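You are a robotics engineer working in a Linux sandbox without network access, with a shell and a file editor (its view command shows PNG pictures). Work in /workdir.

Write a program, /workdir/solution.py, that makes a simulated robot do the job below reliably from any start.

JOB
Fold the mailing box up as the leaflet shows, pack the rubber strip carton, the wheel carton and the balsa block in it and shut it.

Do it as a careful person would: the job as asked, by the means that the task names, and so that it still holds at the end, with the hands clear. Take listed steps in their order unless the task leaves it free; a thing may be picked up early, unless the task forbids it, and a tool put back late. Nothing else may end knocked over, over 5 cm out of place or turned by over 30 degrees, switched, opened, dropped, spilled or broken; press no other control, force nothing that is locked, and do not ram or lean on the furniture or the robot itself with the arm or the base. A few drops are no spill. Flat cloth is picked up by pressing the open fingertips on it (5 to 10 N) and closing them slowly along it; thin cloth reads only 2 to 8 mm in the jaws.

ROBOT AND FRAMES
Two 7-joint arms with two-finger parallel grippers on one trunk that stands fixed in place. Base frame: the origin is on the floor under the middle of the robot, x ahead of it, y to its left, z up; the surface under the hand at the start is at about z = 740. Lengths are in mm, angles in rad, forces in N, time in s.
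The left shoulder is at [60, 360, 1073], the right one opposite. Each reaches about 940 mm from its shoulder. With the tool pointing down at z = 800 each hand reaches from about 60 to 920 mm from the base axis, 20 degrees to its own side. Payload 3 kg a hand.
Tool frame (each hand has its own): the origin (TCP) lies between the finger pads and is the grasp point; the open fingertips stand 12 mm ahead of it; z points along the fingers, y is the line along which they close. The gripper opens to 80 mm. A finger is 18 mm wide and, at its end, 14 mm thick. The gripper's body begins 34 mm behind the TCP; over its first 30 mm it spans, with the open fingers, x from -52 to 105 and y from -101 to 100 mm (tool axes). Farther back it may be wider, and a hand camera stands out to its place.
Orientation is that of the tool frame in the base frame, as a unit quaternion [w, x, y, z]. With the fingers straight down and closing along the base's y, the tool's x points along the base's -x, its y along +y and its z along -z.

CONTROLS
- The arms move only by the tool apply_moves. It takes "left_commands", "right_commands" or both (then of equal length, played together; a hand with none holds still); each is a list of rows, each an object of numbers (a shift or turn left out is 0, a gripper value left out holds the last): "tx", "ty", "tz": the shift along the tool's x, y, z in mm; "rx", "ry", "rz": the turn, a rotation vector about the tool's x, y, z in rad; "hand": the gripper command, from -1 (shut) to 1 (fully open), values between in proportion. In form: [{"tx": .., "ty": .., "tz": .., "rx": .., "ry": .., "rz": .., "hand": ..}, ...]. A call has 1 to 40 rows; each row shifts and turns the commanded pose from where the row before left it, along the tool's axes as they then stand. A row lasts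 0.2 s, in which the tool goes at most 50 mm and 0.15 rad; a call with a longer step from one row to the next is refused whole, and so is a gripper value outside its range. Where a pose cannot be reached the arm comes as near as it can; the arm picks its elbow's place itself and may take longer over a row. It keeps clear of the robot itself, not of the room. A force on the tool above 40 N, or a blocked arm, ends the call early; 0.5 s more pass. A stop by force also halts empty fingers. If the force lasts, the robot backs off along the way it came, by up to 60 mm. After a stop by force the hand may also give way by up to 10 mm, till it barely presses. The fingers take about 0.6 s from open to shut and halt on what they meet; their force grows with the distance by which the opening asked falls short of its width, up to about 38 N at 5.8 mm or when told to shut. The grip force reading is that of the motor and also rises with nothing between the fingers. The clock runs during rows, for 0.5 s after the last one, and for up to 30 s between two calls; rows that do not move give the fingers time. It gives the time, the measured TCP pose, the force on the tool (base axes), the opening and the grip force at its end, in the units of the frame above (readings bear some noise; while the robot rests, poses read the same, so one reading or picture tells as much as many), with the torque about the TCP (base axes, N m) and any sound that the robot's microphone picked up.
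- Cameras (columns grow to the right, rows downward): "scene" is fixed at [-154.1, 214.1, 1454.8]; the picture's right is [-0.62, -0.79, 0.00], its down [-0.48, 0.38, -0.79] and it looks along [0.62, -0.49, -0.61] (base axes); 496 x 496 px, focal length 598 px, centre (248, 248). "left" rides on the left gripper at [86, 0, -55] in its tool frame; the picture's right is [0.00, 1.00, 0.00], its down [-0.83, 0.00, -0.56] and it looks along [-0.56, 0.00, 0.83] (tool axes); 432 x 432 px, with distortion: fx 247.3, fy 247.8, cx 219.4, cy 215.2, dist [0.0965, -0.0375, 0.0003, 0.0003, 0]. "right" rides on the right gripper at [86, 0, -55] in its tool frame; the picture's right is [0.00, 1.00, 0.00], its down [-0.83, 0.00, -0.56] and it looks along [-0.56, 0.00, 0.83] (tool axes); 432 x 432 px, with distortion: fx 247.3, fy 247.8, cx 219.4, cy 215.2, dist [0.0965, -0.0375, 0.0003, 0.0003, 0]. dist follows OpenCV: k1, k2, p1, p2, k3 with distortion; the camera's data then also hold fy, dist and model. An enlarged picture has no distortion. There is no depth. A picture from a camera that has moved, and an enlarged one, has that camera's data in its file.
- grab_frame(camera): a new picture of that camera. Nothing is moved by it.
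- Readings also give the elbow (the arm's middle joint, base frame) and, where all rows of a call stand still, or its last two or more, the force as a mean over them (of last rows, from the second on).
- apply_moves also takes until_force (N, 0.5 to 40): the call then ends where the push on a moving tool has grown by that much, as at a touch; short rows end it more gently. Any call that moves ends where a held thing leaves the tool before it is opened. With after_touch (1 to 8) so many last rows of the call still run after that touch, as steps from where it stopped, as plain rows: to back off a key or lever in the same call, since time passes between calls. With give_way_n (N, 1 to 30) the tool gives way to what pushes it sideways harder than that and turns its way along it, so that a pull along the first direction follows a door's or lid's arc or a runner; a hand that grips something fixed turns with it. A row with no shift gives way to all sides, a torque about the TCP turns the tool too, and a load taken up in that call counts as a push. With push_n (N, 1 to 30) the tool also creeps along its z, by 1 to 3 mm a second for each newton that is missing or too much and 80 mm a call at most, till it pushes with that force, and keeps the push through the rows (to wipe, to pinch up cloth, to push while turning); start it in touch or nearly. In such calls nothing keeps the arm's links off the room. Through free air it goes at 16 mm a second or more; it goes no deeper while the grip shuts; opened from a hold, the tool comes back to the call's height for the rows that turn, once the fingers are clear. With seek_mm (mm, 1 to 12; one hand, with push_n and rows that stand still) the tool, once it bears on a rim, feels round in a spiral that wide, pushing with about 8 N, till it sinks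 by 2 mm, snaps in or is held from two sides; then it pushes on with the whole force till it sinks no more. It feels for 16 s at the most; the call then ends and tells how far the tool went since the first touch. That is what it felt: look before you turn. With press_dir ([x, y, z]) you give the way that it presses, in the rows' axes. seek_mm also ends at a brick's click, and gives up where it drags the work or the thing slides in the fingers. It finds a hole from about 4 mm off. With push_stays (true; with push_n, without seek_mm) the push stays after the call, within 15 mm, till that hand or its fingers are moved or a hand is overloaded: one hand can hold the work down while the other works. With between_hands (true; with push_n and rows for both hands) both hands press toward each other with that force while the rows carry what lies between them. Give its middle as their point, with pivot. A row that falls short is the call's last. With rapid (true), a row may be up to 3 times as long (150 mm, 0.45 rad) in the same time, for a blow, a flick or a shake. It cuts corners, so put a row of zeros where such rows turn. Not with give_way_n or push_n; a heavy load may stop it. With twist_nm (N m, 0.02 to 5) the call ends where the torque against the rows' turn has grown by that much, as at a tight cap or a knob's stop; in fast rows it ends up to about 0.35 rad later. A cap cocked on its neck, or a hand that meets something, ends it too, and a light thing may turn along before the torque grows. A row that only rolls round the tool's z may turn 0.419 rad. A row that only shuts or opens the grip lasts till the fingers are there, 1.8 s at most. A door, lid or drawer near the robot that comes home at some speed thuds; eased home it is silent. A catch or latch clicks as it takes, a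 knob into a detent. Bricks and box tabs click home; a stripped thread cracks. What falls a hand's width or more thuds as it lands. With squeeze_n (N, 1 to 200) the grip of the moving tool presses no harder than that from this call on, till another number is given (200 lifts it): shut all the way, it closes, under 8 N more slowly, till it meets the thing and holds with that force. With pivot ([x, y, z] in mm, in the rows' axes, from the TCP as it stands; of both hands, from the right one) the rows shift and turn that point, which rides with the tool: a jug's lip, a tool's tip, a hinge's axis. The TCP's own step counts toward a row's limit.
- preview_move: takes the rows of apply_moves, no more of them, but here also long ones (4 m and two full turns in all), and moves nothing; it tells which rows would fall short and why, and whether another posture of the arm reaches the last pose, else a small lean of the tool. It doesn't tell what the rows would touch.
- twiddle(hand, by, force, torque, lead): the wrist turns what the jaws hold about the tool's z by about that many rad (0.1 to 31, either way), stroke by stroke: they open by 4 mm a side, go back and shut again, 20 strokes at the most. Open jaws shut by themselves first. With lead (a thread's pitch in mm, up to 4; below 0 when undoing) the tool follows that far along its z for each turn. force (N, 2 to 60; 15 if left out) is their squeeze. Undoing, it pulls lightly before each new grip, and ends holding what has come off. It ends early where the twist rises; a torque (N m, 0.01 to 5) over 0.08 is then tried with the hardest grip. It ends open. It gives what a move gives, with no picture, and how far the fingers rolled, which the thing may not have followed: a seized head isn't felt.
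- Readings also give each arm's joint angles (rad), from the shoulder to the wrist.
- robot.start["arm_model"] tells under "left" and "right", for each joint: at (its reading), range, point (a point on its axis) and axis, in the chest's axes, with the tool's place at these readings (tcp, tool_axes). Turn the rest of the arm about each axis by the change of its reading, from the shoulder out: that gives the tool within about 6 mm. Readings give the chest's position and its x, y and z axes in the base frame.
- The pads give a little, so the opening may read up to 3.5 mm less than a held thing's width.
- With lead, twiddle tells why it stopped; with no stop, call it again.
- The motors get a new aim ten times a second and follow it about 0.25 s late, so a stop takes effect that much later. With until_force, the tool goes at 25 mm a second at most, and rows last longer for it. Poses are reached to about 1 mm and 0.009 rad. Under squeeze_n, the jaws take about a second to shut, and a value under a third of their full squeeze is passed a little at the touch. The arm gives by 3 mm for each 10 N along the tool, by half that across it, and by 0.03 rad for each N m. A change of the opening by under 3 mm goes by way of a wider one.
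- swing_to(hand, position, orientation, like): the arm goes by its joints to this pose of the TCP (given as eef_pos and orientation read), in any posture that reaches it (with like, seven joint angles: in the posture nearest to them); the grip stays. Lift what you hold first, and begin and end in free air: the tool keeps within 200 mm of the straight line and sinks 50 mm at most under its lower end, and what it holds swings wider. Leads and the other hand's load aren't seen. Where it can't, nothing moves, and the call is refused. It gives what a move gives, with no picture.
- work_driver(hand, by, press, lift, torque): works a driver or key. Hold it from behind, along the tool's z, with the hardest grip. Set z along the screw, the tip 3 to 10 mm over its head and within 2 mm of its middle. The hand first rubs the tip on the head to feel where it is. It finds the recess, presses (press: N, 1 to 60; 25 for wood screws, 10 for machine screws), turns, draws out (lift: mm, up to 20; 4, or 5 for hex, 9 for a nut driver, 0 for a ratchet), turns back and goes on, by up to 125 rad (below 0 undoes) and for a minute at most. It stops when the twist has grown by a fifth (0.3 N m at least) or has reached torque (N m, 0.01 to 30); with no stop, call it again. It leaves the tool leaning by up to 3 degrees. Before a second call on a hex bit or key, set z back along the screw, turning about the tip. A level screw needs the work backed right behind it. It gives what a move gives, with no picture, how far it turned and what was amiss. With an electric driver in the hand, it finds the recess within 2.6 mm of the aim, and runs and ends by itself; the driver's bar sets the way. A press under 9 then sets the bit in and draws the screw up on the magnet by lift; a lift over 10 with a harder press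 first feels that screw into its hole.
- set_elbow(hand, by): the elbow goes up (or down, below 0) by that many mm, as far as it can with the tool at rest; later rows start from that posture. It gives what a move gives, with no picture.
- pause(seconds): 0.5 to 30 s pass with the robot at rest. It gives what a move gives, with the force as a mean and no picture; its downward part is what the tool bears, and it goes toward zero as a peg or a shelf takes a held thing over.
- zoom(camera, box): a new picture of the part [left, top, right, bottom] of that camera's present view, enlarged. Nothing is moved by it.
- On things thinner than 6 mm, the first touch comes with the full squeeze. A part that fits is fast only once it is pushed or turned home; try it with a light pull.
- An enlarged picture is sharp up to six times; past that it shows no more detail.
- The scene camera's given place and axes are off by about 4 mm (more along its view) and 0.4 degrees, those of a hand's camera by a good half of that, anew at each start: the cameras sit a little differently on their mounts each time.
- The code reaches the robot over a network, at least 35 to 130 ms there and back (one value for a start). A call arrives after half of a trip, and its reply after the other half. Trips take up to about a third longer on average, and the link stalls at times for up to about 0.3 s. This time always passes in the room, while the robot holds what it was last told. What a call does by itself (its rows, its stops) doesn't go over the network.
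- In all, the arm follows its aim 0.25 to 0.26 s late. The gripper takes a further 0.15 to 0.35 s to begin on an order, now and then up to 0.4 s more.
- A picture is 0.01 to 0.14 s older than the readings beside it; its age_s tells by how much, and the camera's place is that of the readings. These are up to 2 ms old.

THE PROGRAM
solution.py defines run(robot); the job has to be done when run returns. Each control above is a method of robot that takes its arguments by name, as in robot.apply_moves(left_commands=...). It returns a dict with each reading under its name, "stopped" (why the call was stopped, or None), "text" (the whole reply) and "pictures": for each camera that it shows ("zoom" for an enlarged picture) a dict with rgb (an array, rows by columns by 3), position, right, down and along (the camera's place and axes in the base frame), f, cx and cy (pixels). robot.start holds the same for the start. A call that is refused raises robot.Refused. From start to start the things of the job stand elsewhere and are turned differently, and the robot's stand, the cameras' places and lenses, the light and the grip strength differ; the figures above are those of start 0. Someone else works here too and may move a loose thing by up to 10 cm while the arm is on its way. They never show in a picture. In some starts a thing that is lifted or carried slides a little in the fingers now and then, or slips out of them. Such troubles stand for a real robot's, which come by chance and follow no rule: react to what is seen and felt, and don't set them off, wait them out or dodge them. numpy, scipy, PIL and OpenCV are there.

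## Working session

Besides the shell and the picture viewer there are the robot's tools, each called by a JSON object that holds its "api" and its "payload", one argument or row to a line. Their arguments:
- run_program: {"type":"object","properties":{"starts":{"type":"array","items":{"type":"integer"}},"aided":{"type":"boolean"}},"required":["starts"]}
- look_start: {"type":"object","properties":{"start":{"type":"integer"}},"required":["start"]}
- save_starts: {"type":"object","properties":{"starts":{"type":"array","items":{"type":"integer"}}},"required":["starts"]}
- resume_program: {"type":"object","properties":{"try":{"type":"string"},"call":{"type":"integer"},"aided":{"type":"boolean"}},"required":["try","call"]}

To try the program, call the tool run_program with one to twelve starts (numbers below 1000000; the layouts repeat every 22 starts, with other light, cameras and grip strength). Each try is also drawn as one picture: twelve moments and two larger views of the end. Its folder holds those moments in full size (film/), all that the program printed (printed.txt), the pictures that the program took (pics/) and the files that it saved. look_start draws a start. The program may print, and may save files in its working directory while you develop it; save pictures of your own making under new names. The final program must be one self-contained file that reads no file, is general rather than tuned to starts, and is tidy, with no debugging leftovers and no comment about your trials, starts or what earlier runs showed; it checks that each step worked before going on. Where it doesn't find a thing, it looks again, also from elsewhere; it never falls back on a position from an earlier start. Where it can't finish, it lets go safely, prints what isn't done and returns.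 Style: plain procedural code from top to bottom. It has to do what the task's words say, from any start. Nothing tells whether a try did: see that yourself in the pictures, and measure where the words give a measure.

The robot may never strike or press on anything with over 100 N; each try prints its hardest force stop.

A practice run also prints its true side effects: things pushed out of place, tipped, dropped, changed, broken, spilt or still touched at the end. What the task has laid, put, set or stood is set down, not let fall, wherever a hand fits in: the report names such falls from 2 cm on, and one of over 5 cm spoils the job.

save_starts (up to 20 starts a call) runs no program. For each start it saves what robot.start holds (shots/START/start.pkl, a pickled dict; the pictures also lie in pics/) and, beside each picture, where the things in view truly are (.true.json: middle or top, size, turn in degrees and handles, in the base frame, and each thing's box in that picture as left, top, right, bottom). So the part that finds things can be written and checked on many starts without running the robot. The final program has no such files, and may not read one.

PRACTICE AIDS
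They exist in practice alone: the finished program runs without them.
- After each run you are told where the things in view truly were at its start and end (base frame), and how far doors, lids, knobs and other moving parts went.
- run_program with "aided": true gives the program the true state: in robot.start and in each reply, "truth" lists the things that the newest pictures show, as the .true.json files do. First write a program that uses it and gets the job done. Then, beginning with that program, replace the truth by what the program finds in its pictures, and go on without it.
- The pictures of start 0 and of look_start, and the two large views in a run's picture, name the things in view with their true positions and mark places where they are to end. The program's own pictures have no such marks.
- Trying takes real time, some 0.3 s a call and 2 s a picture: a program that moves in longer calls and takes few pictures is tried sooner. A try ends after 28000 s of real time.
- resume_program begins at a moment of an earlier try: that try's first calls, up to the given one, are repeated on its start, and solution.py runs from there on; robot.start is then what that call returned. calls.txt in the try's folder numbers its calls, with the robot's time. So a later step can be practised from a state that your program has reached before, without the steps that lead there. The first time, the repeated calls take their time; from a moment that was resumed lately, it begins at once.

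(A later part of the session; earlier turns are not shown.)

```bash
cd /workdir/src; for s in 0 2 18; do echo "#### $s"; n=$(grep "===== .* roll" ../runs/058_start$s/log.txt | sed 's/\[\([0-9]*\) .*/\1/'); ./lg 058_start$s $n $((n+58)) | cut -c1-140; done
```

```text
#### 0
203 fit True (191, 224) moved [-1.5 -1.4 0.3] [0.1 0.1] yaw -0.8
203 thing balsa block [476. -472. 0.] score 0.67 err [1. 0.] -1
203 angle right back ear 92.0 score 0.17 | LS69 RS74 LF87 RF88 LB94 RB94
203 done fold in the right back ear cpu 3 LS69 RS74 LF87 RF88 LB94 RB94 [0.1 0.1] yaw -0.8
203 ===== 7 roll in the front wall
203 go r0@-5 l90@-96,50
207 fit True (68, 135) moved [-1.5 0.6 0.1] [1.7 -0.2] yaw -0.9
208 l [-96 51 72] F [0 0 0] w 43 | o [0 0 0] | LS69 RS74 LF87 RF88 LB94 RB94 | [2 0] yaw -1
209 l [-95 49 24] F [-1 0 0] w 43 | o [1 0 0] | | [2 0] yaw -1
210 l [-95 49 24] F [0 0 2] w 3 | o [0 1 0] | LS90 LB93 | [1 1] yaw 0
211 l [-95 49 24] F [0 2 13] w 3 | o [0 1 0] | LS89 | [1 1] yaw 0
212 l [-95 49 24] F [-1 3 17] w 3 | o [0 0 0] | | [1 1] yaw 0
213 l [-95 49 24] F [0 -2 18] w 3 | o [-1 -1 0] | | [1 1] yaw 0
214 r [132 -52 36] F [0 -1 0] w 0 | o [0 -4 19] | | [1 1] yaw 0
215 r [107 -52 35] F [0 -1 0] w 0 | o [0 -3 18] | RS91 | [1 1] yaw 0
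216 r [-8 -202 86] F [-1 -1 1] w 0 | o [0 -2 17] | | [1 2] yaw 0
217 r [-5 -201 5] F [0 -1 1] w 0 | o [1 -2 19] | | [1 2] yaw 0
218 r [-4 -197 4] F [0 -1 0] w 0 | o [0 0 20] | | [1 2] yaw 0
219 r [-5 -191 1] F [0 0 0] w 0 | o [0 -1 19] | | [1 2] yaw 0
220 r [-5 -187 0] F [1 0 0] w 0 | o [1 0 19] | | [1 2] yaw 0
221 r [-5 -185 2] F [2 -5 1] w 0 | o [1 0 19] | | [1 2] yaw 0
222 r [-5 -124 79] F [1 0 0] w 0 | o [-3 2 21] | LS90 RS81 FW4 WT8 | [1 3] yaw 0
223 r [-7 -189 15] F [0 0 0] w 0 | o [-2 2 20] | | [1 3] yaw 0
224 r [-5 -125 74] F [0 0 -1] w 0 | o [-2 2 20] | | [1 3] yaw 0
225 r [-5 -125 74] F [1 0 0] w 44 | o [-1 2 20] | | [1 3] yaw 0
226 r [-6 -199 3] F [1 0 0] w 0 | o [-1 1 20] | | [1 3] yaw 0
227 r [-5 -196 3] F [0 0 0] w 0 | o [-1 1 20] | | [1 3] yaw 0
228 r [-5 -190 1] F [0 0 -2] w 0 | o [-1 1 19] | | [1 3] yaw 0
229 r [-6 -186 0] F [0 -1 0] w 0 | o [-2 2 20] | | [1 3] yaw 0
230 r [-4 -183 0] F [1 -4 0] w 0 | o [-2 2 21] | | [1 3] yaw 0
231 r [-5 -123 77] F [2 -2 1] w 0 | o [-1 1 20] | LF88 FW54 WT22 IW8 | [2 3] yaw 0 z 2 tilt 1
232 r [-6 -187 17] F [0 0 0] w 0 | o [-1 2 19] | LF87 FW24 WT11 | [2 3] yaw 0
233 r [-7 -127 74] F [0 -1 -1] w 0 | o [-2 0 19] | FW54 WT19 IW6 | [2 4] yaw 0
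234 r [-6 -126 74] F [-1 -3 3] w 44 | o [-1 1 19] | LF88 FW67 WT23 IW8 | [2 4] yaw 0
235 r [-5 -78 46] F [0 1 8] w 44 | o [-2 1 19] | RS90 LF90 RF96 FW90 WT92 IW10 | [2 4] yaw 0
236 r [-6 -72 8] F [2 5 6] w 45 | o [0 0 20] | RF92 WT98 IW58 | [2 4] yaw 0
237 r [-6 -76 8] F [-3 1 11] w 9 | o [2 -5 18] | LS89 RS88 RF90 WT71 IW109 | [2 0] yaw 0
238 r [-7 -76 9] F [0 0 0] w 30 | o [2 -4 18] | WT74 IW105 | [2 0] yaw 0
239 r [-5 -78 60] F [-1 0 0] w 30 | o [1 -4 19] | RB93 WT75 IW104 | [2 0] yaw 0
240 r [-4 -76 52] F [0 0 0] w 0 | o [1 -3 17] | WT76 IW103 | [1 1] yaw 0
241 SOUND heard: click, click
241 r [-4 -74 48] F [-1 -2 20] w 0 | o [1 -4 16] | RS89 RF91 FW91 WT84 IW95 | [1 1] yaw 0
242 r [-4 -76 130] F [1 1 -1] w 0 | o [1 -2 18] | RF90 FW89 | [1 1] yaw 0
243 l [-95 50 24] F [0 0 0] w 30 | o [0 1 0] | | [1 1] yaw 0
244 l [-95 52 131] F [0 0 0] w 30 | o [0 1 0] | | [1 1] yaw 0
244 done roll in the front wall cpu 1 LS89 RS89 LF90 RF90 LB93 RB93 FW89 WT84 IW95 [1.4 0.8] yaw 0.1
244 ===== 8 pack the rubber strip carton
244 go r0@0,0 l-
247 thing rubber strip carton [338. -560. 232.] score 0.74 err [1. 0.] 0
248 r [-47 -319 33] F [0 0 -1] w 65 | o [0 -1 0] | | [1 1] yaw 0
249 r [-46 -320 8] F [0 0 0] w 65 | o [1 0 0] | | [1 1] yaw 0
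250 r [-46 -320 8] F [0 1 -1] w 44 | o [1 0 0] | | [1 1] yaw 0
251 r [-4 48 62] F [0 0 -1] w 44 | o [-1 -1 0] | | [1 1] yaw 0
252 r [-4 46 22] F [0 -1 0] w 44 | o [0 0 0] | | [1 1] yaw 0
253 STOP apply_moves stopped in row 7 (right hand): the force on the tool changed by as much as was asked; the commanded pose now l
253 r [-3 48 11] F [-1 0 1] w 44 | o [0 1 0] | | [1 1] yaw 0
254 r [-3 48 11] F [1 0 0] w 50 | o [-1 0 0] | | [1 1] yaw 0
255 r [-5 46 129] F [0 -1 0] w 50 | o [1 1 0] | | [1 1] yaw 0
256 thing rubber strip carton [453.4 -244. 348.] score 0.75 err [-9.6 -32.] 1
256 done pack the rubber strip carton cpu 2 LS89 RS89 LF90 RF90 LB93 RB93 FW89 WT84 IW95 [1.4 0.8] yaw 0.1
256 ===== 9 pack the wheel carton
256 go r0@0,0 l-
258 thing wheel carton [460. -582. 332.] score 0.54 err [3. 2.] -1
259 r [78 -315 38] F [0 0 0] w 65 | o [0 0 0] | | [1 1] yaw 0
260 r [78 -313 8] F [0 1 0] w 65 | o [1 0 0] | | [1 1] yaw 0
261 r [78 -314 8] F [0 0 1] w 43 | o [0 0 0] | | [1 1] yaw 0
#### 2
168 fit True (110, 140) moved [-2. -2.5 -0.1] [1. 0.8] yaw 0.2
168 angle right back ear 92.0 score 0.25 | LS69 RS73 LF86 RF86 LB95 RB92
168 done fold in the right back ear cpu 3 LS69 RS73 LF86 RF86 LB95 RB92 [1. 0.8] yaw 0.2
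168 ===== 7 roll in the front wall
168 go r0@-5 l90@96,50
172 fit True (92, 160) moved [0.7 -0. -0.2] [0.3 1.] yaw 0.4
173 l [96 49 74] F [0 0 1] w 44 | o [-1 -1 0] | LS69 RS73 LF86 RF86 LB95 RB92 | [0 1] yaw 0
174 l [97 49 22] F [1 0 0] w 44 | o [-1 1 0] | | [0 1] yaw 0
175 l [96 49 23] F [0 -1 2] w 3 | o [-1 0 0] | RS90 | [0 1] yaw 0
176 l [96 49 23] F [0 1 12] w 3 | o [0 0 1] | | [0 1] yaw 0
177 l [97 49 23] F [-3 1 18] w 3 | o [0 0 0] | RS89 | [0 1] yaw 0
178 r [-133 -49 37] F [0 0 0] w 0 | o [-3 0 19] | | [0 1] yaw 0
179 r [-107 -50 35] F [-1 0 -1] w 0 | o [-3 2 18] | LS90 | [0 1] yaw 0
180 r [-6 -199 88] F [0 0 0] w 0 | o [-2 2 18] | RS90 | [0 1] yaw 0
181 r [-5 -200 5] F [-1 0 0] w 0 | o [-1 2 18] | | [0 1] yaw 0
182 r [-5 -197 4] F [0 0 1] w 0 | o [-2 0 17] | | [0 1] yaw 0
183 r [-5 -190 0] F [-1 1 0] w 0 | o [-1 2 18] | | [0 1] yaw 0
184 r [-6 -186 0] F [2 0 0] w 0 | o [-1 1 18] | | [0 1] yaw 0
185 r [-6 -185 1] F [-2 -5 0] w 0 | o [0 0 17] | | [1 2] yaw 0
186 r [-5 -124 78] F [0 1 1] w 0 | o [-1 2 18] | LS80 FW4 WT8 | [1 2] yaw -1
187 r [-5 -189 16] F [0 1 0] w 0 | o [-2 3 17] | | [1 2] yaw -1
188 r [-6 -126 74] F [-1 -1 0] w 0 | o [0 2 17] | | [1 2] yaw -1
189 r [-6 -126 74] F [0 0 0] w 44 | o [-1 1 17] | | [1 2] yaw -1
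190 r [-5 -200 3] F [-2 0 0] w 0 | o [-1 1 17] | | [1 2] yaw 0
191 r [-5 -197 3] F [0 1 0] w 0 | o [-2 2 18] | | [1 2] yaw 0
192 r [-6 -191 1] F [0 0 1] w 0 | o [-2 1 18] | | [1 2] yaw 0
193 r [-6 -187 0] F [-1 0 -1] w 0 | o [-2 1 17] | | [1 2] yaw 0
194 r [-6 -184 2] F [0 -3 0] w 0 | o [-1 2 17] | | [1 2] yaw 0
195 r [-6 -182 1] F [-3 -9 1] w 0 | o [-2 2 17] | FW3 | [1 3] yaw -1
196 r [-5 -123 77] F [-2 -2 0] w 0 | o [-1 1 18] | RF88 FW55 WT22 IW8 | [1 3] yaw -1
197 r [-5 -187 16] F [0 -1 0] w 0 | o [-1 2 18] | RF86 FW24 WT11 | [1 3] yaw -1
198 r [-6 -125 73] F [0 -3 0] w 0 | o [0 1 18] | RF88 FW56 WT19 IW6 | [1 3] yaw -1
199 r [-5 -125 75] F [-2 -1 3] w 43 | o [0 2 17] | FW70 WT22 IW8 | [1 3] yaw -1
200 r [-5 -78 49] F [1 0 6] w 44 | o [0 1 16] | LS88 LF94 RF90 FW88 WT86 IW11 | [1 3] yaw -1
201 r [-5 -73 9] F [0 2 4] w 44 | o [-2 1 16] | LS91 LF92 FW90 WT98 IW57 | [1 3] yaw -1
202 r [-4 -77 10] F [-1 -2 8] w 9 | o [0 -4 15] | LS88 LF90 WT71 IW110 | [2 -2] yaw 0
203 r [-4 -77 10] F [-1 0 0] w 30 | o [-1 -3 17] | WT70 IW108 | [1 0] yaw 0
204 r [-7 -75 60] F [0 0 1] w 30 | o [-1 -4 17] | | [1 0] yaw 0
205 r [-6 -75 51] F [0 -1 -1] w 0 | o [0 -3 17] | | [1 0] yaw 0
206 r [-6 -75 50] F [-8 -1 17] w 0 | o [0 -3 15] | | [1 0] yaw 0
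207 r [-6 -77 131] F [0 -1 0] w 0 | o [-1 -2 17] | | [1 0] yaw 0
208 l [97 49 23] F [0 1 -1] w 30 | o [0 -1 0] | | [1 1] yaw 0
209 l [96 48 129] F [1 0 -1] w 30 | o [0 -1 0] | | [1 1] yaw 0
209 PRINT roll in the front wall: the tabs did not click home
209 go l90@0,45 r-
212 fit True (86, 109) moved [-3.4 -1.4 -0.6] [5. 1.1] yaw 1.1
212 go r180@-5 l90@96,50
216 fit True (28, 50) moved [-1. 0.6 0.5] [5.8 0.2] yaw 0.6
217 l [96 52 73] F [0 0 0] w 44 | o [0 0 0] | | [6 0] yaw 1
218 l [96 50 23] F [0 -1 -1] w 44 | o [0 0 0] | | [6 0] yaw 1
219 l [96 50 23] F [0 1 0] w 3 | o [0 0 0] | | [0 0] yaw 1
220 l [97 50 23] F [-3 1 14] w 3 | o [0 0 0] | IW107 | [0 1] yaw 0
221 l [97 50 23] F [0 0 17] w 3 | o [1 0 0] | | [0 1] yaw 0
222 l [97 50 23] F [-1 0 17] w 3 | o [0 0 -1] | | [0 1] yaw 0
223 l [97 50 23] F [-2 0 22] w 3 | o [0 0 0] | IW106 | [0 1] yaw 0
224 r [-134 -50 36] F [0 0 1] w 0 | o [-1 -1 22] | LS82 LF85 RF87 FW52 WT51 IW61 | [0 1] yaw 0
225 r [-108 -50 34] F [0 0 0] w 0 | o [-2 0 21] | LS89 LF86 FW51 | [0 1] yaw 0
226 r [-4 -201 86] F [0 -1 0] w 0 | o [-2 0 21] | | [0 1] yaw 0
#### 18
159 fit True (120, 150) moved [-0.5 -0.8 0.2] [0.4 0.2] yaw 0.2
159 angle right back ear 92.0 score 0.08 | LS73 RS72 LF89 RF88 LB94 RB94
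159 done fold in the right back ear cpu 2 LS73 RS72 LF89 RF88 LB94 RB94 [0.4 0.2] yaw 0.2
159 ===== 7 roll in the front wall
159 CARRY [476.8 -314.3 30.8] [510. -255. 10.]
159 go l90@-96,28 r-
161 fit True (33, 48) moved [-1.5 -0.8 0.1] [2. 0.1] yaw 0.1
162 l [-96 29 72] F [-1 -1 0] w 44 | o [0 0 0] | LS73 RS72 LF89 RF88 LB94 RB94 | [2 0] yaw 0
163 l [-96 28 23] F [0 0 1] w 44 | o [1 1 1] | | [2 0] yaw 0
164 l [-96 28 23] F [0 1 3] w 3 | o [-1 0 0] | LS90 | [0 0] yaw 0
165 l [-22 94 23] F [-2 0 3] w 3 | o [1 1 0] | | [59 34] yaw -21
166 l [-97 28 22] F [0 0 0] w 30 | o [0 1 0] | LS80 | [-1 0] yaw 0
167 l [-96 28 130] F [1 0 0] w 30 | o [0 -1 -1] | | [-1 0] yaw 0
167 go r90@0,45 l-
171 fit True (153, 168) moved [-0.1 -1.2 0.2] [-0.7 1.4] yaw -0.2
171 go r180@5 l90@-96,50
176 fit True (97, 140) moved [0.4 1.1 0.1] [-1.3 0.3] yaw -0.3
177 l [-96 49 73] F [0 1 0] w 44 | o [0 0 -1] | | [-1 0] yaw 0
178 l [-96 49 24] F [-1 0 1] w 44 | o [0 0 0] | | [-1 0] yaw 0
179 l [-96 49 24] F [0 0 0] w 3 | o [0 0 0] | LS90 | [1 0] yaw 0
180 l [-96 49 24] F [-2 1 11] w 3 | o [0 0 0] | | [1 0] yaw 0
181 l [-96 49 24] F [0 2 15] w 3 | o [0 0 0] | | [1 0] yaw 0
182 l [-96 49 24] F [-1 4 19] w 3 | o [1 0 0] | | [1 0] yaw 0
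183 r [132 -50 33] F [1 -1 0] w 0 | o [-1 4 20] | | [1 0] yaw 0
184 r [108 -50 35] F [0 0 0] w 0 | o [-1 3 19] | RS90 | [1 0] yaw 0
185 r [6 -201 84] F [0 0 0] w 0 | o [0 2 19] | RS79 | [1 0] yaw 0
186 r [5 -200 5] F [0 0 0] w 0 | o [1 2 18] | | [1 0] yaw 0
187 r [5 -197 3] F [0 -1 0] w 0 | o [0 2 19] | | [1 0] yaw 0
188 r [5 -191 0] F [0 0 0] w 0 | o [-1 2 19] | | [1 0] yaw 0
189 r [5 -187 2] F [0 -1 2] w 0 | o [0 1 17] | | [1 0] yaw 0
190 r [6 -186 2] F [2 -8 0] w 0 | o [-1 2 19] | | [1 0] yaw 0
191 r [6 -125 79] F [0 0 -1] w 0 | o [-1 4 19] | FW3 WT8 IW-2 | [1 1] yaw 0
192 r [5 -189 17] F [1 -1 0] w 0 | o [0 6 20] | | [1 0] yaw 0
193 r [5 -126 74] F [0 -1 0] w 0 | o [0 3 19] | | [1 0] yaw 0
194 r [5 -126 75] F [0 0 0] w 44 | o [-1 3 18] | | [1 0] yaw 0
195 r [6 -202 4] F [0 0 0] w 0 | o [-1 4 19] | | [1 0] yaw 0
196 r [5 -198 3] F [0 0 0] w 0 | o [0 2 18] | | [1 0] yaw 0
197 r [5 -191 1] F [0 0 0] w 0 | o [-2 2 18] | | [1 0] yaw 0
198 r [6 -187 1] F [0 -1 0] w 0 | o [-2 3 18] | | [1 0] yaw 0
199 r [5 -186 2] F [3 -4 0] w 0 | o [0 3 19] | | [1 0] yaw 0
200 r [5 -123 79] F [0 -2 0] w 0 | o [0 3 18] | LS91 FW55 WT23 IW8 | [1 1] yaw 1 z 2 tilt 1
201 r [5 -190 15] F [1 0 0] w 0 | o [-1 2 19] | LS90 FW24 WT11 | [1 1] yaw 1
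202 r [5 -126 75] F [0 -2 -1] w 0 | o [-1 2 18] | FW57 WT19 IW5 | [1 1] yaw 1
203 r [5 -125 75] F [0 -3 3] w 43 | o [-1 2 18] | FW71 WT22 IW7 | [1 1] yaw 1
204 r [5 -79 47] F [0 -1 7] w 44 | o [-1 2 18] | RS90 LF90 RF97 FW91 WT88 IW10 | [1 1] yaw 1
205 r [4 -73 6] F [0 3 1] w 44 | o [1 2 18] | RF92 FW90 WT98 IW55 | [1 1] yaw 1
206 r [5 -77 6] F [-1 -2 3] w 9 | o [1 -2 17] | LS89 RS88 RF90 WT71 IW109 | [2 -1] yaw 0
207 r [5 -77 6] F [0 2 -1] w 30 | o [1 -4 16] | RF89 FW88 IW93 | [2 -1] yaw 0
208 r [4 -77 60] F [0 0 0] w 30 | o [-1 -2 16] | LS90 RS79 LF89 RF86 FW50 WT52 IW56 | [0 -2] yaw 0
209 r [5 -79 54] F [-1 -4 6] w 13 | o [0 -2 16] | RF88 FW46 WT56 IW51 | [0 -1] yaw 0
210 r [6 -77 48] F [-3 -2 20] w 0 | o [1 -3 15] | RS88 LF93 RF98 FW35 WT65 IW63 | [0 -1] yaw 0
211 r [5 -75 128] F [0 0 -1] w 0 | o [2 -3 14] | RS79 LF89 RF88 FW40 WT52 IW56 | [0 -1] yaw 0
212 l [-96 48 22] F [0 0 0] w 30 | o [0 0 0] | LS80 | [0 -1] yaw 0
213 l [-97 51 132] F [0 0 0] w 30 | o [0 -1 0] | | [0 -1] yaw 0
213 PRINT roll in the front wall: the tabs did not click home
213 go l0@0,45 r-
216 fit True (160, 165) moved [1.6 -1.2 -0.3] [-0.8 0.5] yaw -0.0
216 go r0@-5 l90@96,50
```

```bash
cd /workdir/src; for s in 13 20 14 16 21; do echo "#### $s"; n=$(grep "PRINT roll.*\(tabs\|limit\)\|done roll" ../runs/058_start$s/log.txt | head -1 | sed 's/\[\([0-9]*\) .*/\1/'); ./lg 058_start$s $((n-13)) $n 171| cut -c1-150; done
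```

```text
#### 13
197 r [24.4 -125.4 79.2] F [0.5 0.3 0.5] w 0.0 | o [-0.8 2. 20.2] | LS89 RS90 LF85 RF86 LB93 RB94 FW10 WT8 | [0.5 1.5] yaw -0.4
198 r [24. -190.7 16.6] F [-0.4 -0.1 0.3] w 0.0 | o [-0.7 1.8 20.3] | | [0.2 0.5] yaw -0.4
199 r [24.7 -127. 76.3] F [0. -3.8 2.8] w 0.0 | o [-1. 2.2 20.5] | FW37 WT43 IW14 | [0.2 0.5] yaw -0.4
200 r [25. -128.2 77.1] F [-0.9 -1.8 2.2] w 43.8 | o [-1.3 2.4 20.9] | RF87 FW45 WT58 IW13 | [0.2 0.5] yaw -0.4
201 r [24.7 -79.9 49.] F [-3.6 -2. 8.6] w 43.6 | o [-0.5 1.6 21.] | LS90 LF92 RF89 FW73 WT94 IW14 | [0.2 0.5] yaw -0.4
202 r [24.7 -74. 6.3] F [0.5 1.8 0.3] w 44.2 | o [-0.6 2.5 21.] | LS88 LF89 RF90 FW88 WT79 IW75 | [0.5 1.5] yaw -0.4
203 r [24.3 -77.3 5.4] F [-2.5 -1.8 -0.1] w 9.1 | o [-0.2 -1.6 19.2] | RS91 LF90 FW90 WT69 IW111 | [1.4 -2.] yaw 0.6 z 2 tilt 1
204 r [24.5 -75. 7.2] F [-0.7 3.3 -0.1] w 29.9 | o [-0.1 -2. 20.2] | RS90 LF89 FW88 IW94 | [1.8 -1.1] yaw 0.6
205 r [25.3 -76.5 61.] F [0.8 -0.2 -0.4] w 30.0 | o [0.7 -2.8 19.1] | LS80 LF87 RF88 FW48 WT48 IW58 | [0.5 -1.7] yaw 0.6
206 r [24.8 -76.2 53.6] F [-0. -0.4 3.] w 0.0 | o [-0.3 -2.1 19.7] | LS81 LF88 FW36 WT56 IW64 | [0.8 -0.8] yaw 0.6
207 r [25.1 -75.9 47.4] F [-1.3 -0.7 9.9] w 0.0 | o [-0.7 -2.4 18.7] | LS88 LF95 RF89 FW33 WT57 IW72 | [0.8 -0.8] yaw 0.6
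208 r [24. -76.3 129.6] F [-0.1 -0.6 0.4] w 0.0 | o [-0.4 -1.5 19.2] | LF88 RF88 FW37 WT48 IW58 | [0.8 -0.8] yaw 0.6
209 l [97.2 48.7 22.1] F [-0.4 -0.6 0.1] w 29.5 | o [-0.3 0. -0.4] | RS80 | [0.8 -0.8] yaw 0.6
210 l [95.1 51.2 129.6] F [-0.9 0.7 -0.1] w 29.5 | o [0.1 -0.4 0.3] | LS80 | [0.8 -0.8] yaw 0.6
210 PRINT roll in the front wall: the tabs did not click home
210 go r0@0,45 l-
#### 20
227 r [4.7 -122.6 75.8] F [-1.6 -2.3 1.4] w 0.2 | o [-0.7 3. 16.9] | LS90 RS80 LF87 RF88 LB94 RB95 FW54 WT24 IW8 | [-0.7 2.5] yaw 0.9
228 r [4.8 -186.3 15.7] F [-1. 0.3 -0.1] w 0.2 | o [-0.2 4.1 17.] | FW23 WT11 | [-0.7 2.5] yaw 0.9
229 r [4.4 -124.8 72.] F [-2.5 -2.4 -0.1] w 0.2 | o [-0.4 3.2 16.9] | LF88 FW56 WT20 IW6 | [-0.7 2.5] yaw 0.9
230 r [4.8 -125.1 73.9] F [-0.8 -2.7 4.1] w 43.7 | o [-0.7 2.5 16.9] | FW69 WT24 IW8 | [-0.7 2.5] yaw 0.9
231 r [5.1 -79.2 47.2] F [-0.9 0.6 7.3] w 44.2 | o [-1.9 3. 17.3] | RS90 LF90 RF95 FW89 WT89 IW10 | [-0.7 2.5] yaw 0.9
232 r [5. -72.3 6.7] F [0.8 2.5 1.5] w 44.3 | o [-0.4 2.1 15.3] | RS91 RF92 FW90 WT98 IW56 | [0.2 2.] yaw 0.9
233 r [5.1 -76. 6.1] F [1.1 -1.6 2.8] w 8.7 | o [0.9 -0.5 15.3] | RS88 RF90 WT71 IW110 | [-0.9 0.2] yaw -0.1
234 r [5.1 -75.1 5.4] F [-0.5 2.6 -1.5] w 30.5 | o [0.3 -0.1 15.9] | RF89 FW88 IW94 | [-0.9 0.2] yaw -0.1
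235 r [4.9 -76.5 59.5] F [-0.1 0.1 -1.] w 29.8 | o [1.7 -2.3 15.4] | RS80 LF88 RF87 FW51 WT53 IW58 | [-0.5 -1.1] yaw -0.1
236 r [5. -76.4 52.3] F [0.7 0.8 1.9] w 0.1 | o [0.5 -0.7 14.7] | RS83 RF92 FW38 WT60 IW61 | [-0.5 -1.1] yaw -0.1
237 r [5. -75.4 48.1] F [-6.8 1.7 20.] w 0.1 | o [2.5 -2.1 15.9] | RS88 LF89 RF97 FW37 IW67 | [-0.5 -1.1] yaw -0.1
238 r [4.4 -77. 129.4] F [-0.3 0.2 -0.8] w 0.1 | o [1.2 -1.2 14.4] | RS80 LF88 RF88 FW40 WT53 IW58 | [-0.5 -1.1] yaw -0.1
239 l [-97. 48.9 22.9] F [-0.7 0.2 0.3] w 29.6 | o [0.1 -0.3 0.6] | LS81 LF87 | [-0. -0.3] yaw -0.1
240 l [-97.1 50.6 130.8] F [0.6 0.4 -2.] w 29.6 | o [0.7 -0.9 0.1] | | [-0. -0.3] yaw -0.1
240 PRINT roll in the front wall: the tabs did not click home
240 go l-90@0,45 r-
#### 14
245 r [-5.1 -122.7 77.] F [-0.1 -1.8 -0.8] w 0.3 | o [1.6 2.3 19.7] | LS78 RS90 LF88 RF89 LB94 RB93 FW57 WT21 IW8 | [0.9 0.3] yaw -0.3
246 r [-4.6 -190.1 16.9] F [0.6 0.3 0.8] w 0.3 | o [0.8 2.4 20.7] | FW25 WT11 | [0.9 0.3] yaw -0.3
247 r [-4.9 -125.1 73.3] F [0.3 -3.3 -0.7] w 0.3 | o [0.3 2.1 19.2] | FW59 WT18 IW5 | [0.9 0.3] yaw -0.3
248 r [-3.7 -125. 75.] F [0.3 -2.2 3.2] w 43.3 | o [0.8 2.9 19.2] | FW72 WT21 IW7 | [0.9 0.3] yaw -0.3
249 r [-3.7 -78.7 48.6] F [1.5 -0.9 6.7] w 43.4 | o [1. 1.7 18.6] | LS88 LF98 RF91 FW91 WT83 IW11 | [0.9 0.3] yaw -0.3
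250 r [-4.8 -71.9 7.1] F [0.2 3.9 2.3] w 44.4 | o [0.9 2.2 19.3] | LS91 LF92 FW90 WT98 IW52 | [0.9 0.3] yaw -0.3
251 r [-5.1 -77.9 6.9] F [-2.1 -4.7 3.4] w 9.1 | o [0.5 -0.3 18.7] | LS88 LF90 RF90 WT71 IW109 | [1. -1.9] yaw -0.3
252 r [-5.5 -77.8 7.1] F [0.3 0.4 1.] w 30.4 | o [0.4 -0.6 19.1] | WT75 IW104 | [0.1 -1.5] yaw -0.3
253 r [-3.5 -77.2 58.9] F [0.5 -0.1 -0.6] w 30.4 | o [0.3 -0.9 18.4] | WT76 IW103 | [0.1 -1.5] yaw -0.3
254 r [-4.4 -76.4 52.3] F [0.4 0.3 0.1] w 0.0 | o [-0.7 -0.6 19.2] | | [0.1 -1.5] yaw -0.3
255 SOUND heard: click, click
255 r [-4.6 -75.6 48.7] F [-3.1 -1.2 12.1] w 0.0 | o [0.9 -1.2 17.5] | LS89 WT81 IW98 | [0.1 -1.5] yaw -0.3
256 r [-5.4 -77.5 129.5] F [-0.5 -1.2 -0.8] w 0.0 | o [-0.9 -0.8 17.5] | FW89 | [0.1 -1.5] yaw -0.3
257 l [96.9 49.4 23.9] F [0.9 0. 0.] w 29.8 | o [-0.5 -1.2 -0.2] | | [0.1 -1.5] yaw -0.3
258 l [94. 51.4 130.9] F [-0.2 -0.2 0.4] w 29.8 | o [0.2 -0.4 0.3] | | [0.1 -1.5] yaw -0.3
258 done roll in the front wall cpu 2 LS89 RS90 LF90 RF90 LB94 RB93 FW89 WT81 IW98 [0.1 -1.5] yaw -0.3
258 ===== 8 pack the rubber strip carton
258 go l-155@0,0 r-
#### 16
151 r [-133.5 -50.3 34.7] F [-0. 0.9 0.3] w 0.0 | o [-0.5 0.9 21.5] | LS72 RS90 LF90 RF86 LB95 RB92 | [-0. 0.6] yaw -0.0
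152 r [-107.5 -50.4 35.1] F [-0.6 -0.3 0.6] w 0.0 | o [1.2 0.1 20.5] | LS90 | [-0. 0.6] yaw -0.0
153 r [-4.7 -201.1 86.4] F [0.1 0.7 1.1] w 0.0 | o [0.9 0.9 20.6] | LS78 | [-0. 0.6] yaw -0.0
154 r [-5.6 -201.4 4.8] F [-0.1 -0.3 1.] w 0.0 | o [0.1 1.7 19.9] | | [-0. 0.6] yaw -0.0
155 r [-5.3 -197.3 3.2] F [0.2 0.1 0.] w 0.0 | o [-0. 0.4 19.] | | [-0. 0.6] yaw -0.0
156 r [-5.5 -191.3 0.8] F [0.3 -0.5 0.3] w 0.0 | o [0.5 0.1 20.8] | | [-0. 0.6] yaw -0.0
157 r [-5.3 -187. 1.6] F [0.1 0.7 0.4] w 0.0 | o [0.8 0.8 20.] | | [-0. 0.6] yaw -0.0
158 r [-5.4 -186.4 1.3] F [-1.9 -6. 0.6] w 0.0 | o [1.1 0.7 19.7] | | [-0. 0.6] yaw -0.0
159 r [-5.5 -124. 78.9] F [0.3 -0.5 0.4] w 0.0 | o [1. 1. 18.9] | FW9 WT8 | [-0.8 1.2] yaw -0.0
160 r [-5.8 -189.7 16.1] F [0.2 -0.2 0.3] w 0.0 | o [0.7 1.9 21.3] | | [-0.8 1.2] yaw -0.0
161 r [-4.8 -127. 77.] F [0.3 -3.2 1.6] w 0.0 | o [1.2 0.6 20.] | FW38 WT41 IW13 | [-0.8 1.2] yaw -0.0
162 r [-4.8 -128.3 77.7] F [0.4 -2.7 1.1] w 43.7 | o [1.6 1.4 21.2] | RF87 FW45 WT58 | [-0.8 1.2] yaw -0.0
163 r [-4.9 -79.7 49.] F [-2.1 -0.1 7.8] w 44.2 | o [0.9 1.4 20.1] | LS90 LF99 RF89 FW72 WT94 | [-0.8 1.2] yaw -1.0
164 STOP apply_moves stopped in row 6 (right hand): the force on the tool passed its limit at 47 N (the readings are from after the
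164 r [-3.4 -76.8 44.6] F [-1.1 -1.3 6.2] w 43.8 | o [1.4 0.9 2.7] | LS91 LF101 FW75 WT86 IW25 | [-0.2 2.] yaw -0.0
164 PRINT roll in the front wall: the right hand did not get through: stopped in row 6 (right hand): the force on the tool passed its limit at 47 N (t
#### 21
192 r [-132.1 -49.5 34.4] F [0.6 0.7 0.3] w 0.2 | o [-0.2 0.5 18.4] | LS71 RS90 LF89 RF88 LB96 RB92 | [0.2 0.] yaw -0.4
193 r [-108.3 -50.6 34.6] F [-1.2 0. -0.4] w 0.2 | o [-0.2 0.5 18.3] | LS88 | [0.2 0.] yaw -0.4
194 r [-6.4 -200.9 84.7] F [-0.1 0.1 -0.2] w 0.2 | o [-0.6 0.3 18.2] | | [0.2 0.] yaw -0.4
195 r [-4.5 -202.5 6.2] F [0.1 -0.1 0.2] w 0.2 | o [-0.5 -0.2 17.5] | | [0.2 0.] yaw -0.4
196 r [-4.5 -197.9 4.2] F [0.2 1. -0.4] w 0.2 | o [0.8 -1.2 17.1] | | [0.2 0.] yaw -0.4
197 r [-4.5 -191.2 1.2] F [0.2 0.7 0.1] w 0.2 | o [-0.8 -0.6 17.5] | | [0.2 0.] yaw -0.4
198 r [-5.3 -186.7 0.3] F [-0.4 -0.3 -0.3] w 0.2 | o [-0.1 0.1 16.7] | | [0.2 0.] yaw -0.4
199 r [-5.6 -186.1 0.6] F [-3.5 -6.1 0.3] w 0.2 | o [0.1 1.3 19.] | | [-0.6 0.6] yaw -0.4
200 r [-4.4 -123.9 79.] F [0.5 0.2 -0.4] w 0.2 | o [0.7 2.3 18.] | LS78 FW13 WT11 | [0. 1.4] yaw -0.4
201 r [-4.5 -189.8 15.2] F [0.8 0.1 1.6] w 0.2 | o [0.1 1.9 18.8] | | [0. 1.4] yaw -0.4
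202 r [-5.6 -125.3 75.3] F [-1.4 -3.8 2.] w 0.2 | o [-0.3 1.5 16.7] | FW48 WT30 IW9 | [0. 1.4] yaw -0.4
203 r [-4.9 -125.2 76.8] F [-0.1 -2.6 5.2] w 43.4 | o [1.2 3.2 17.1] | FW57 WT42 IW13 | [0. 1.4] yaw -0.4
204 r [-4.6 -78.3 47.5] F [-0.8 -0.6 5.4] w 43.6 | o [0.3 4.3 17.9] | LS90 LF100 RF89 FW84 WT92 IW10 | [-0.8 2.] yaw -0.4
205 STOP apply_moves stopped in row 6 (right hand): the force on the tool passed its limit at 46 N (the readings are from after the
205 r [-2.8 -74.9 44.6] F [1.5 0.6 3.9] w 45.3 | o [2.9 2.1 4.] | LS91 LF102 RF90 FW89 IW7 | [1.4 1.6] yaw -0.4
205 PRINT roll in the front wall: the right hand did not get through: stopped in row 6 (right hand): the force on the tool passed its limit at 46 N (t
```

```bash
cd /workdir/src; grep -l "SOUND heard: click" ../runs/0[345]*/log.txt | head -40; ls /workdir /workdir/dev; cat /workdir/dev/truths.py | head -20
```

```text
../runs/048_start13/log.txt
../runs/049_start0/log.txt
../runs/058_start0/log.txt
../runs/058_start14/log.txt
/workdir:
dev
pics
runs
shots
solution.py
src
start0

/workdir/dev:
arm.py
body.py
e1.py
e10.py
e11.py
e12.py
e13.py
e14.py
e15.py
e16.py
e17.py
e18.py
e2.py
e3.py
e4.py
e5.py
e6.py
e7.py
e8.py
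e9.py
kin.py
lib0.py
lib1.py
mk
mont.py
p
plan.py
truths.py
import json,glob,pickle,numpy as np
def truth(s):
    T={}
    for f in glob.glob(f'/workdir/shots/{s}/pics/*.true.json'):
        for t in json.load(open(f))['things']: T[t['name']]=t
    return T
def start(s): return pickle.load(open(f'/workdir/shots/{s}/start.pkl','rb'))
```

```bash
cd /workdir; grep -c "click" runs/*/printed.txt runs/*/calls.txt 2>/dev/null | grep -v ":0"; for r in 048_start13 049_start0; do n=$(grep "SOUND heard: click" runs/$r/log.txt | head -1 | sed 's/\[\([0-9]*\) .*/\1/'); src/lg $r $((n-7)) $((n+1)) 171 | cut -c1-150; done; ls runs/058_start2 runs/058_start2/film
```

```text
runs/032_start9/printed.txt:1
runs/034_start9/printed.txt:1
runs/058_start13/printed.txt:1
runs/058_start18/printed.txt:1
runs/058_start2/printed.txt:1
runs/058_start20/printed.txt:1
202 r [-4.4 -126.4 77.3] F [-1.1 -2.2 4.2] w 43.5 | o [-1.2 4. 17.6] | LS80 RS90 LF87 RF89 LB93 RB93 FW77 WT7 IW6 | [0.6 0.3] yaw -0.8
203 r [-3.6 -78.1 47.9] F [-1.4 1. 7.2] w 44.0 | o [-0.8 1.3 17.2] | LS89 LF97 RF90 FW90 WT85 IW11 | [0.6 0.3] yaw -0.8
204 r [-4.1 -72.1 9.1] F [1.1 2.4 3.5] w 44.1 | o [-1.8 1.6 18.3] | LS91 LF92 WT98 IW53 | [0.6 0.3] yaw -0.8
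205 r [-3.4 -77.4 10.6] F [-1.7 -4.5 8.8] w 8.9 | o [-0.4 0.1 16.7] | LS88 LF90 WT71 IW109 | [1.8 -2.3] yaw 0.2
206 r [-4.2 -77.2 11.2] F [0. 0.1 1.7] w 29.9 | o [-1.6 0.2 16.6] | WT74 IW105 | [1.2 -1.] yaw 0.2
207 r [-4.1 -76. 60.2] F [-0.3 -0.1 -0.6] w 29.9 | o [-1.7 0.4 17.3] | WT75 IW104 | [1.2 -1.] yaw 0.2
208 r [-4.9 -75.9 52.4] F [0.8 0.5 0.8] w 0.0 | o [-0.5 0.2 17.9] | WT76 IW103 | [1.2 -1.] yaw 0.2
209 SOUND heard: click, click
209 r [-3.7 -75.2 48.2] F [-4.1 -0.7 15.4] w 0.0 | o [0.1 -1. 17.4] | LS89 WT83 IW96 | [1.2 -1.] yaw 0.2
210 r [-4.3 -75.9 130.] F [-0.1 -0.4 0.4] w 0.0 | o [-0.2 0.2 16.6] | FW89 | [1.2 -1.] yaw 0.2
213 r [-5.7 -124.8 75.9] F [0.7 -2.3 3.8] w 43.5 | o [1.1 3. 19.6] | LS79 RS90 LF85 RF88 LB96 RB94 FW68 WT27 IW8 | [-0.5 0.9] yaw -0.6
214 r [-4.6 -78.4 47.] F [3.3 0. 6.4] w 43.7 | o [0.2 1.6 20.3] | LS90 LF96 RF90 FW90 WT90 IW10 | [-0.5 0.9] yaw -0.6
215 r [-5.2 -71.1 5.9] F [0.7 3.5 1.7] w 44.0 | o [1.1 1.4 19.4] | LS91 LF92 WT97 IW54 | [-0.5 0.9] yaw -0.6
216 r [-5.7 -75.9 5.5] F [-2.3 -3. 0.4] w 8.8 | o [-0.1 1.9 19.7] | LS88 LF90 WT71 IW109 | [-0.3 -0.5] yaw -0.6
217 r [-4.9 -74.3 5.5] F [0.3 -0.9 -0.5] w 29.8 | o [0.2 1.9 19.6] | WT74 IW104 | [-0.3 -0.5] yaw -0.6
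218 r [-4.7 -75.9 58.4] F [0.1 -0.2 -0.9] w 29.8 | o [-1. 0.6 17.9] | WT75 IW103 | [-0.3 -0.5] yaw -0.6
219 r [-4.1 -75.6 52.7] F [0.1 -0.5 -0.5] w 0.0 | o [0.8 1.8 19.2] | WT76 | [-0.3 -0.5] yaw -0.6
220 SOUND heard: click, click
220 r [-4.4 -75.1 48.] F [-5. 0.9 21.3] w 0.0 | o [1.2 1.4 18.2] | LS89 FW89 WT87 IW92 | [-0.3 -0.5] yaw -0.6
221 r [-7.9 -74.7 130.] F [0.1 0.2 -0.6] w 0.0 | o [0.5 0.7 19.] | | [-0.3 -0.5] yaw -0.6
runs/058_start2:
calls.txt
film
film.png
log.txt
pics
pics.pkl
printed.txt
solution.py
state01.pkl
state02.pkl
state03.pkl
state04.pkl
state05.pkl
state06.pkl
state07.pkl
state08.pkl
survey.pkl

runs/058_start2/film:
00_0s.png
01_56s.png
02_81s.png
03_128s.png
04_176s.png
05_250s.png
06_318s.png
07_455s.png
08_564s.png
09_775s.png
10_905s.png
11_1024s.png
```

```bash
cd /workdir; grep -n "LF-\|LB-\|RF-\|RB-" runs/0[0-4]*/printed.txt runs/0[0-4]*/log.txt 2>/dev/null | grep "L[FB]-[0-9][0-9]\|R[FB]-[0-9][0-9]" | cut -c1-220 | awk -F: '{c[$1]++; if (c[$1]<=5) print}' | head -40
```

```text
runs/047_start0/printed.txt:7:t 157.2 LS89 LF-18 LB-18
runs/047_start1/printed.txt:12:t 602.6 LS87 RS94 LF55 RF94 LB-20 RB-36 FW-3
runs/047_start9/printed.txt:7:t 168.7 LS94 LF-37 LB-37
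runs/047_start0/log.txt:32:[36 82s]    . l tips [-80.1  61.   22.3] F [-3.8  0.5  7.8] w 0.0 | other F [ 4.  -2.8 21.4] | LS140 LF-12 LB-12 | box off [ 4.3 -0.7] yaw -1.0 z 0 tilt 0
runs/047_start0/log.txt:45:[49 98s]    . l tips [-81.1  62.1  20.6] F [-10.    2.9  13.2] w 0.0 | other F [-3.9 -0.9 21.5] | LS145 LF-21 LB-21 | box off [ 1.6 -1.9] yaw -0.1 z 0 tilt 0
runs/047_start0/log.txt:46:[50 108s]    . l tips [-79.1  61.7  19. ] F [-3.7  0.9  9.2] w 0.0 | other F [-2.2 -0.2 21.8] | LS149 LF-39 LB-39 | box off [ 1.6 -1.9] yaw -0.1 z 0 tilt 0
runs/047_start0/log.txt:47:[51 110s]    . l tips [-130.1   62.6   29.6] F [-0.3 -0.1  0.1] w 0.0 | other F [-3.3 -2.2 23. ] | LS89 LF-18 LB-18 | box off [ 1.6 -1.9] yaw -0.1 z 0 tilt 0
runs/047_start0/log.txt:48:[52 111s]    . l tips [-129.6   65.   131.1] F [ 0.6 -0.2  0.2] w 0.0 | other F [-2.8 -2.9 24.1] | LS89 LF-18 LB-18 | box off [ 1.6 -1.9] yaw -0.1 z 0 tilt 0
runs/047_start1/log.txt:33:[41 89s]    . r tips [-79.2 -60.9  22.7] F [-2.8 -1.5  8.4] w 0.2 | other F [ 3.9  1.5 22.4] | LS140 LF-12 LB-12 | box off [5.4 0.3] yaw 0.7 z 0 tilt 0
runs/047_start1/log.txt:48:[56 105s]    . r tips [-80.1 -61.4  20. ] F [-9.4 -2.  14.2] w 0.2 | other F [-3.2  5.4 24.1] | LS146 LF-23 LB-23 | box off [0.8 0.3] yaw 0.0 z 0 tilt 0
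runs/047_start1/log.txt:49:[57 116s]    . r tips [-78.3 -61.6  17.7] F [-3.4 -0.8  8.7] w 0.2 | other F [-3.   5.1 24.3] | LS152 LF-51 LB-51 | box off [1.8 0. ] yaw 0.0 z 0 tilt 0
runs/047_start1/log.txt:50:[58 117s]    . r tips [-129.8  -63.    30.2] F [ 0.1 -0.2  0.3] w 0.2 | other F [-3.   5.  24.3] | LS91 LF-26 LB-26 | box off [1.8 0. ] yaw 0.0 z 0 tilt 0
runs/047_start1/log.txt:51:[59 118s]    . r tips [-128.5  -62.7  128.6] F [-0.2 -0.3 -0.8] w 0.2 | other F [-2.8  6.2 24.1] | LS91 LF-26 LB-26 | box off [1.8 0. ] yaw 0.0 z 0 tilt 0
runs/047_start9/log.txt:33:[41 91s]    . r tips [-79.6 -60.8  23.8] F [-1.9  1.6  8.1] w 0.0 | other F [ 2.3  0.9 20.9] | LS139 LF-10 LB-10 | box off [ 3.4 -0.4] yaw 1.3 z 0 tilt 0
runs/047_start9/log.txt:48:[59 114s]    . l tips [-79.8  61.7  18.4] F [-8.2  0.8 18.9] w 0.1 | other F [-3.1 -3.9 24.1] | LS148 LF-29 LB-29 | box off [2.1 0.2] yaw 0.5 z 0 tilt 0
runs/047_start9/log.txt:49:[60 124s]    . l tips [-77.6  61.6  14.9] F [-0.4 -0.2  7.8] w 0.1 | other F [-2.2 -3.8 23. ] | LS157 LF-67 LB-67 | box off [2.1 0.2] yaw 0.5 z 0 tilt 0
runs/047_start9/log.txt:50:[61 126s]    . l tips [-129.6   62.2   31.1] F [0.8 0.3 0. ] w 0.1 | other F [-3.7 -3.6 23.7] | LS94 LF-37 LB-37 | box off [2.1 0.2] yaw 0.5 z 0 tilt 0
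runs/047_start9/log.txt:51:[62 128s]    . l tips [-130.1   61.8  129.8] F [0.5 0.  0.8] w 0.1 | other F [-3.3 -3.9 23.3] | LS94 LF-37 LB-37 | box off [2.1 0.2] yaw 0.5 z 0 tilt 0
```

```bash
cd /workdir/src; echo "#### 0 lid"; ./lg 058_start0 366 400 | cut -c1-150; echo "#### 12"; ./lg 058_start12 18 40 | cut -c1-130 | grep -v "^2[3-9]"; echo "#### 15"; ./lg 058_start15 104 123 | cut -c1-130
```

```text
#### 0 lid
366 l [-58 287 27] F [0 3 3] w 0 | o [0 -5 15] | LS90 RS89 LF90 RF90 LB93 RB93 FW89 WT84 IW95 LW92 RW92 FL81 | [5 -4] yaw 2
367 l [-58 282 28] F [-2 3 0] w 0 | o [-1 -5 16] | FL88 | [5 -4] yaw 2
368 l [-58 282 28] F [-2 3 0] w 0 | o [0 -4 16] | FL89 | [5 -4] yaw 2
369 l [-59 312 13] F [0 -2 0] w 0 | o [0 -4 17] | FL51 | [5 -4] yaw 2
370 l [-60 314 132] F [0 0 0] w 0 | o [-1 -6 18] | | [5 -4] yaw 2
371 r [56 182 128] F [2 -1 0] w 20 | o [-1 0 0] | | [5 -4] yaw 2
371 go l-90@0,120 r-
374 fit True (97, 98) moved [6.2 -3.1 1.8] [-0.5 0.] yaw -0.1
374 angle flap 53.0 score 0.11 | LS90 RS89 LF90 RF90 LB93 RB93 FW89 WT84 IW95 LW92 RW92 FL51
374 done crease the flap cpu 2 LS90 RS89 LF90 RF90 LB93 RB93 FW89 WT84 IW95 LW92 RW92 FL51 [-0.5 0.] yaw -0.1
374 ===== 14 shut the lid
374 go l-90@125 r-90@25
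378 fit True (109, 126) moved [0.2 1.6 0.1] [-1. -1.5] yaw -0.2
379 r [24 -100 32] F [0 0 1] w 80 | o [0 0 0] | | [-1 -2] yaw 0
380 r [25 -88 34] F [0 0 0] w 80 | o [2 0 0] | LS89 | [-1 0] yaw 0
381 l [122 316 20] F [1 0 1] w 80 | o [-1 1 0] | | [-1 0] yaw 0
382 l [125 284 28] F [1 3 1] w 80 | o [0 -4 0] | FL84 | [-1 -2] yaw 0
383 l [124 166 150] F [0 2 2] w 80 | o [0 -3 1] | FW90 LID62 FL95 | [-1 0] yaw 0
384 l [124 315 49] F [0 0 0] w 80 | o [0 0 1] | FW89 FL55 | [-1 0] yaw 0
385 l [124 136 119] F [0 1 -1] w 80 | o [0 -1 -1] | LID76 FL54 | [-2 0] yaw 0
386 l [126 137 5] F [1 0 0] w 80 | o [0 0 0] | BW5 LID71 | [-2 0] yaw 0
387 l [125 133 5] F [1 0 0] w 80 | o [0 -1 0] | BW6 | [-3 0] yaw 0
388 l [124 132 4] F [1 4 0] w 80 | o [0 -3 0] | BW7 LID70 | [-3 -1] yaw 0
389 l [125 131 4] F [1 4 0] w 80 | o [-1 -3 0] | FW90 | [-2 -1] yaw 0
390 l [125 81 50] F [1 8 -1] w 79 | o [-1 -7 -2] | RF91 FW91 BW91 LID43 | [-2 -2] yaw 0 z 4 tilt 2
391 l [130 66 55] F [6 29 2] w 79 | o [-7 -29 -4] | LF91 RB131 BW92 LID44 | [1 -11] yaw -2 z 6 tilt 4
391 PRINT shut the lid: the lid does not come over
392 r [23 -91 134] F [0 -7 4] w 80 | o [1 6 -5] | RB112 BW91 LID46 | [1 -43] yaw 2 z 55 tilt 35
393 l [129 66 127] F [4 30 -4] w 79 | o [-3 -30 1] | RB124 BW92 LID50 | [8 -20] yaw -2 z 81 tilt 12
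393 go l-90@0,0 r-
396 fit False (0, 62) moved [0. 0. 0.] [29.3 53.7] yaw 11.8
396 go r90@0,0 l-
399 PRINT shut the lid: the box is not to be seen
399 go l0@0,0 r-
#### 12
18 thing rubber strip carton [512. -608. 176.] score 0.50 err [0. 1.] -1
18 thing wheel carton [616. -504. 88.] score 0.46 err [-2. 2.] 2
18 thing balsa block [340. -560. 72.] score 0.65 err [-2. 2.] 1
18 done find the box and the things cpu 14 [0.2 0.] yaw -0.3
18 ===== 1 fold up the left side
18 go l90@62 r-90@12,-52
30 l [-158 63 2] F [-1 0 0] w 0 | o [-4 0 19] | | [1 0] yaw 0
31 l [-154 63 1] F [-2 -1 1] w 0 | o [-2 0 18] | | [1 0] yaw 0
32 l [-153 63 1] F [-7 3 0] w 0 | o [-1 0 19] | | [2 0] yaw 0
33 l [-146 64 17] F [-6 2 -4] w 0 | o [0 -1 20] | LS19 | [4 -1] yaw -1
34 l [-159 62 5] F [0 0 0] w 0 | o [2 -1 18] | LS3 | [4 -1] yaw -1
35 l [-150 62 3] F [0 0 0] w 0 | o [3 -1 20] | | [4 -1] yaw -1
36 l [-90 61 32] F [-3 1 6] w 0 | o [4 0 20] | LS116 | [5 0] yaw -1
37 l [-83 61 27] F [0 -1 6] w 0 | o [4 0 19] | LS130 | [5 0] yaw -1
38 l [-83 61 27] F [0 0 6] w 0 | o [3 0 20] | LS131 | [5 0] yaw -1
39 l [-131 61 29] F [-1 1 0] w 0 | o [4 1 19] | LS77 | [5 0] yaw -1
40 l [-133 62 131] F [0 0 -1] w 0 | o [4 -1 19] | | [5 0] yaw -1
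40 PRINT fold up the left side: the arms would touch
40 PRINT fold up the left side: the arms would touch
40 PRINT fold up the left side: the arms would touch
40 PRINT fold up the left side: the arms would touch
40 PRINT fold up the left side: the arms would touch
40 PRINT fold up the left side: the arms would touch
40 PRINT fold up the left side: the arms would touch
40 FAILED fold up the left side cpu 2 LS77 [4.9 -0.5] yaw -1.2
40 PRINT withdraw the hands: the arms would touch
40 PRINT Not done: fold up the left side, fold up the right side, fold in the left front ear, fold in the right front ear, fold in
#### 15
104 r [-3 243 130] F [0 0 1] w 20 | o [0 0 0] | LS73 RS75 LF87 RF88 | [0 0] yaw 0
104 go l90@0,45 r-
108 fit True (90, 121) moved [-0.3 -0.8 0.1] [1.1 -0.5] yaw -0.5
108 thing balsa block [576. -112. 136.] score 0.21 err [-85. 63.] -34
108 angle right front ear 87.0 score 0.14 | LS73 RS75 LF87 RF88
108 done fold in the right front ear cpu 3 LS73 RS75 LF87 RF88 [1.1 -0.5] yaw -0.5
108 ===== 5 fold in the left back ear
108 go r-90 l90@0,245
108 REFUSED swing_to it found no way there; nothing moved
108 PRINT fold in the left back ear: no safe way for the arms
108 go l90@0,45 r-
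109 fit True (105, 138) moved [-0. -0. -0.] [1.1 -0.5] yaw -0.5
109 thing balsa block [578. -114. 136.] score 0.21 err [-83. 61.] -34
109 go r0 l-90@0,-105
113 fit True (112, 141) moved [0.2 0.5 -0.] [0.6 -0.5] yaw -0.5
114 l [-1 -105 7] F [0 0 0] w 20 | o [0 0 0] | | [1 0] yaw 0
115 l [0 -106 3] F [-2 0 1] w 20 | o [0 0 0] | | [1 0] yaw 0
116 l [0 -106 3] F [1 5 12] w 20 | o [0 1 0] | | [1 0] yaw 0
117 l [0 -106 3] F [-1 1 16] w 20 | o [-1 -1 0] | | [1 0] yaw 0
118 l [0 -106 3] F [1 -1 18] w 20 | o [0 0 -1] | | [1 0] yaw 0
119 r [-125 119 26] F [0 0 0] w 0 | o [0 0 18] | | [1 0] yaw 0
120 r [-79 60 33] F [-1 1 1] w 0 | o [1 0 17] | LS76 LB158 | [1 0] yaw 0
121 r [-83 57 32] F [0 1 1] w 0 | o [0 -1 16] | LS71 LB160 | [1 0] yaw 0
122 r [-83 57 32] F [0 0 0] w 0 | o [0 0 17] | LS70 LF86 LB159 | [1 0] yaw 0
123 r [-80 101 35] F [0 1 0] w 0 | o [1 -2 16] | LB94 | [1 0] yaw 0
123 PRINT fold in the left back ear: the arms would touch
123 PRINT fold in the left back ear: the arms would touch
123 PRINT fold in the left back ear: the arms would touch
123 PRINT fold in the left back ear: the arms would touch
123 PRINT fold in the left back ear: the arms would touch
123 PRINT fold in the left back ear: the arms would touch
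123 FAILED fold in the left back ear cpu 4 LS70 RS75 LF86 RF88 LB94 [0.6 -0.5] yaw -0.5
123 PRINT withdraw the hands: the arms would touch
123 PRINT Not done: fold in the left back ear, fold in the right back ear, roll in the front wall, pack the rubber strip carton, p
```

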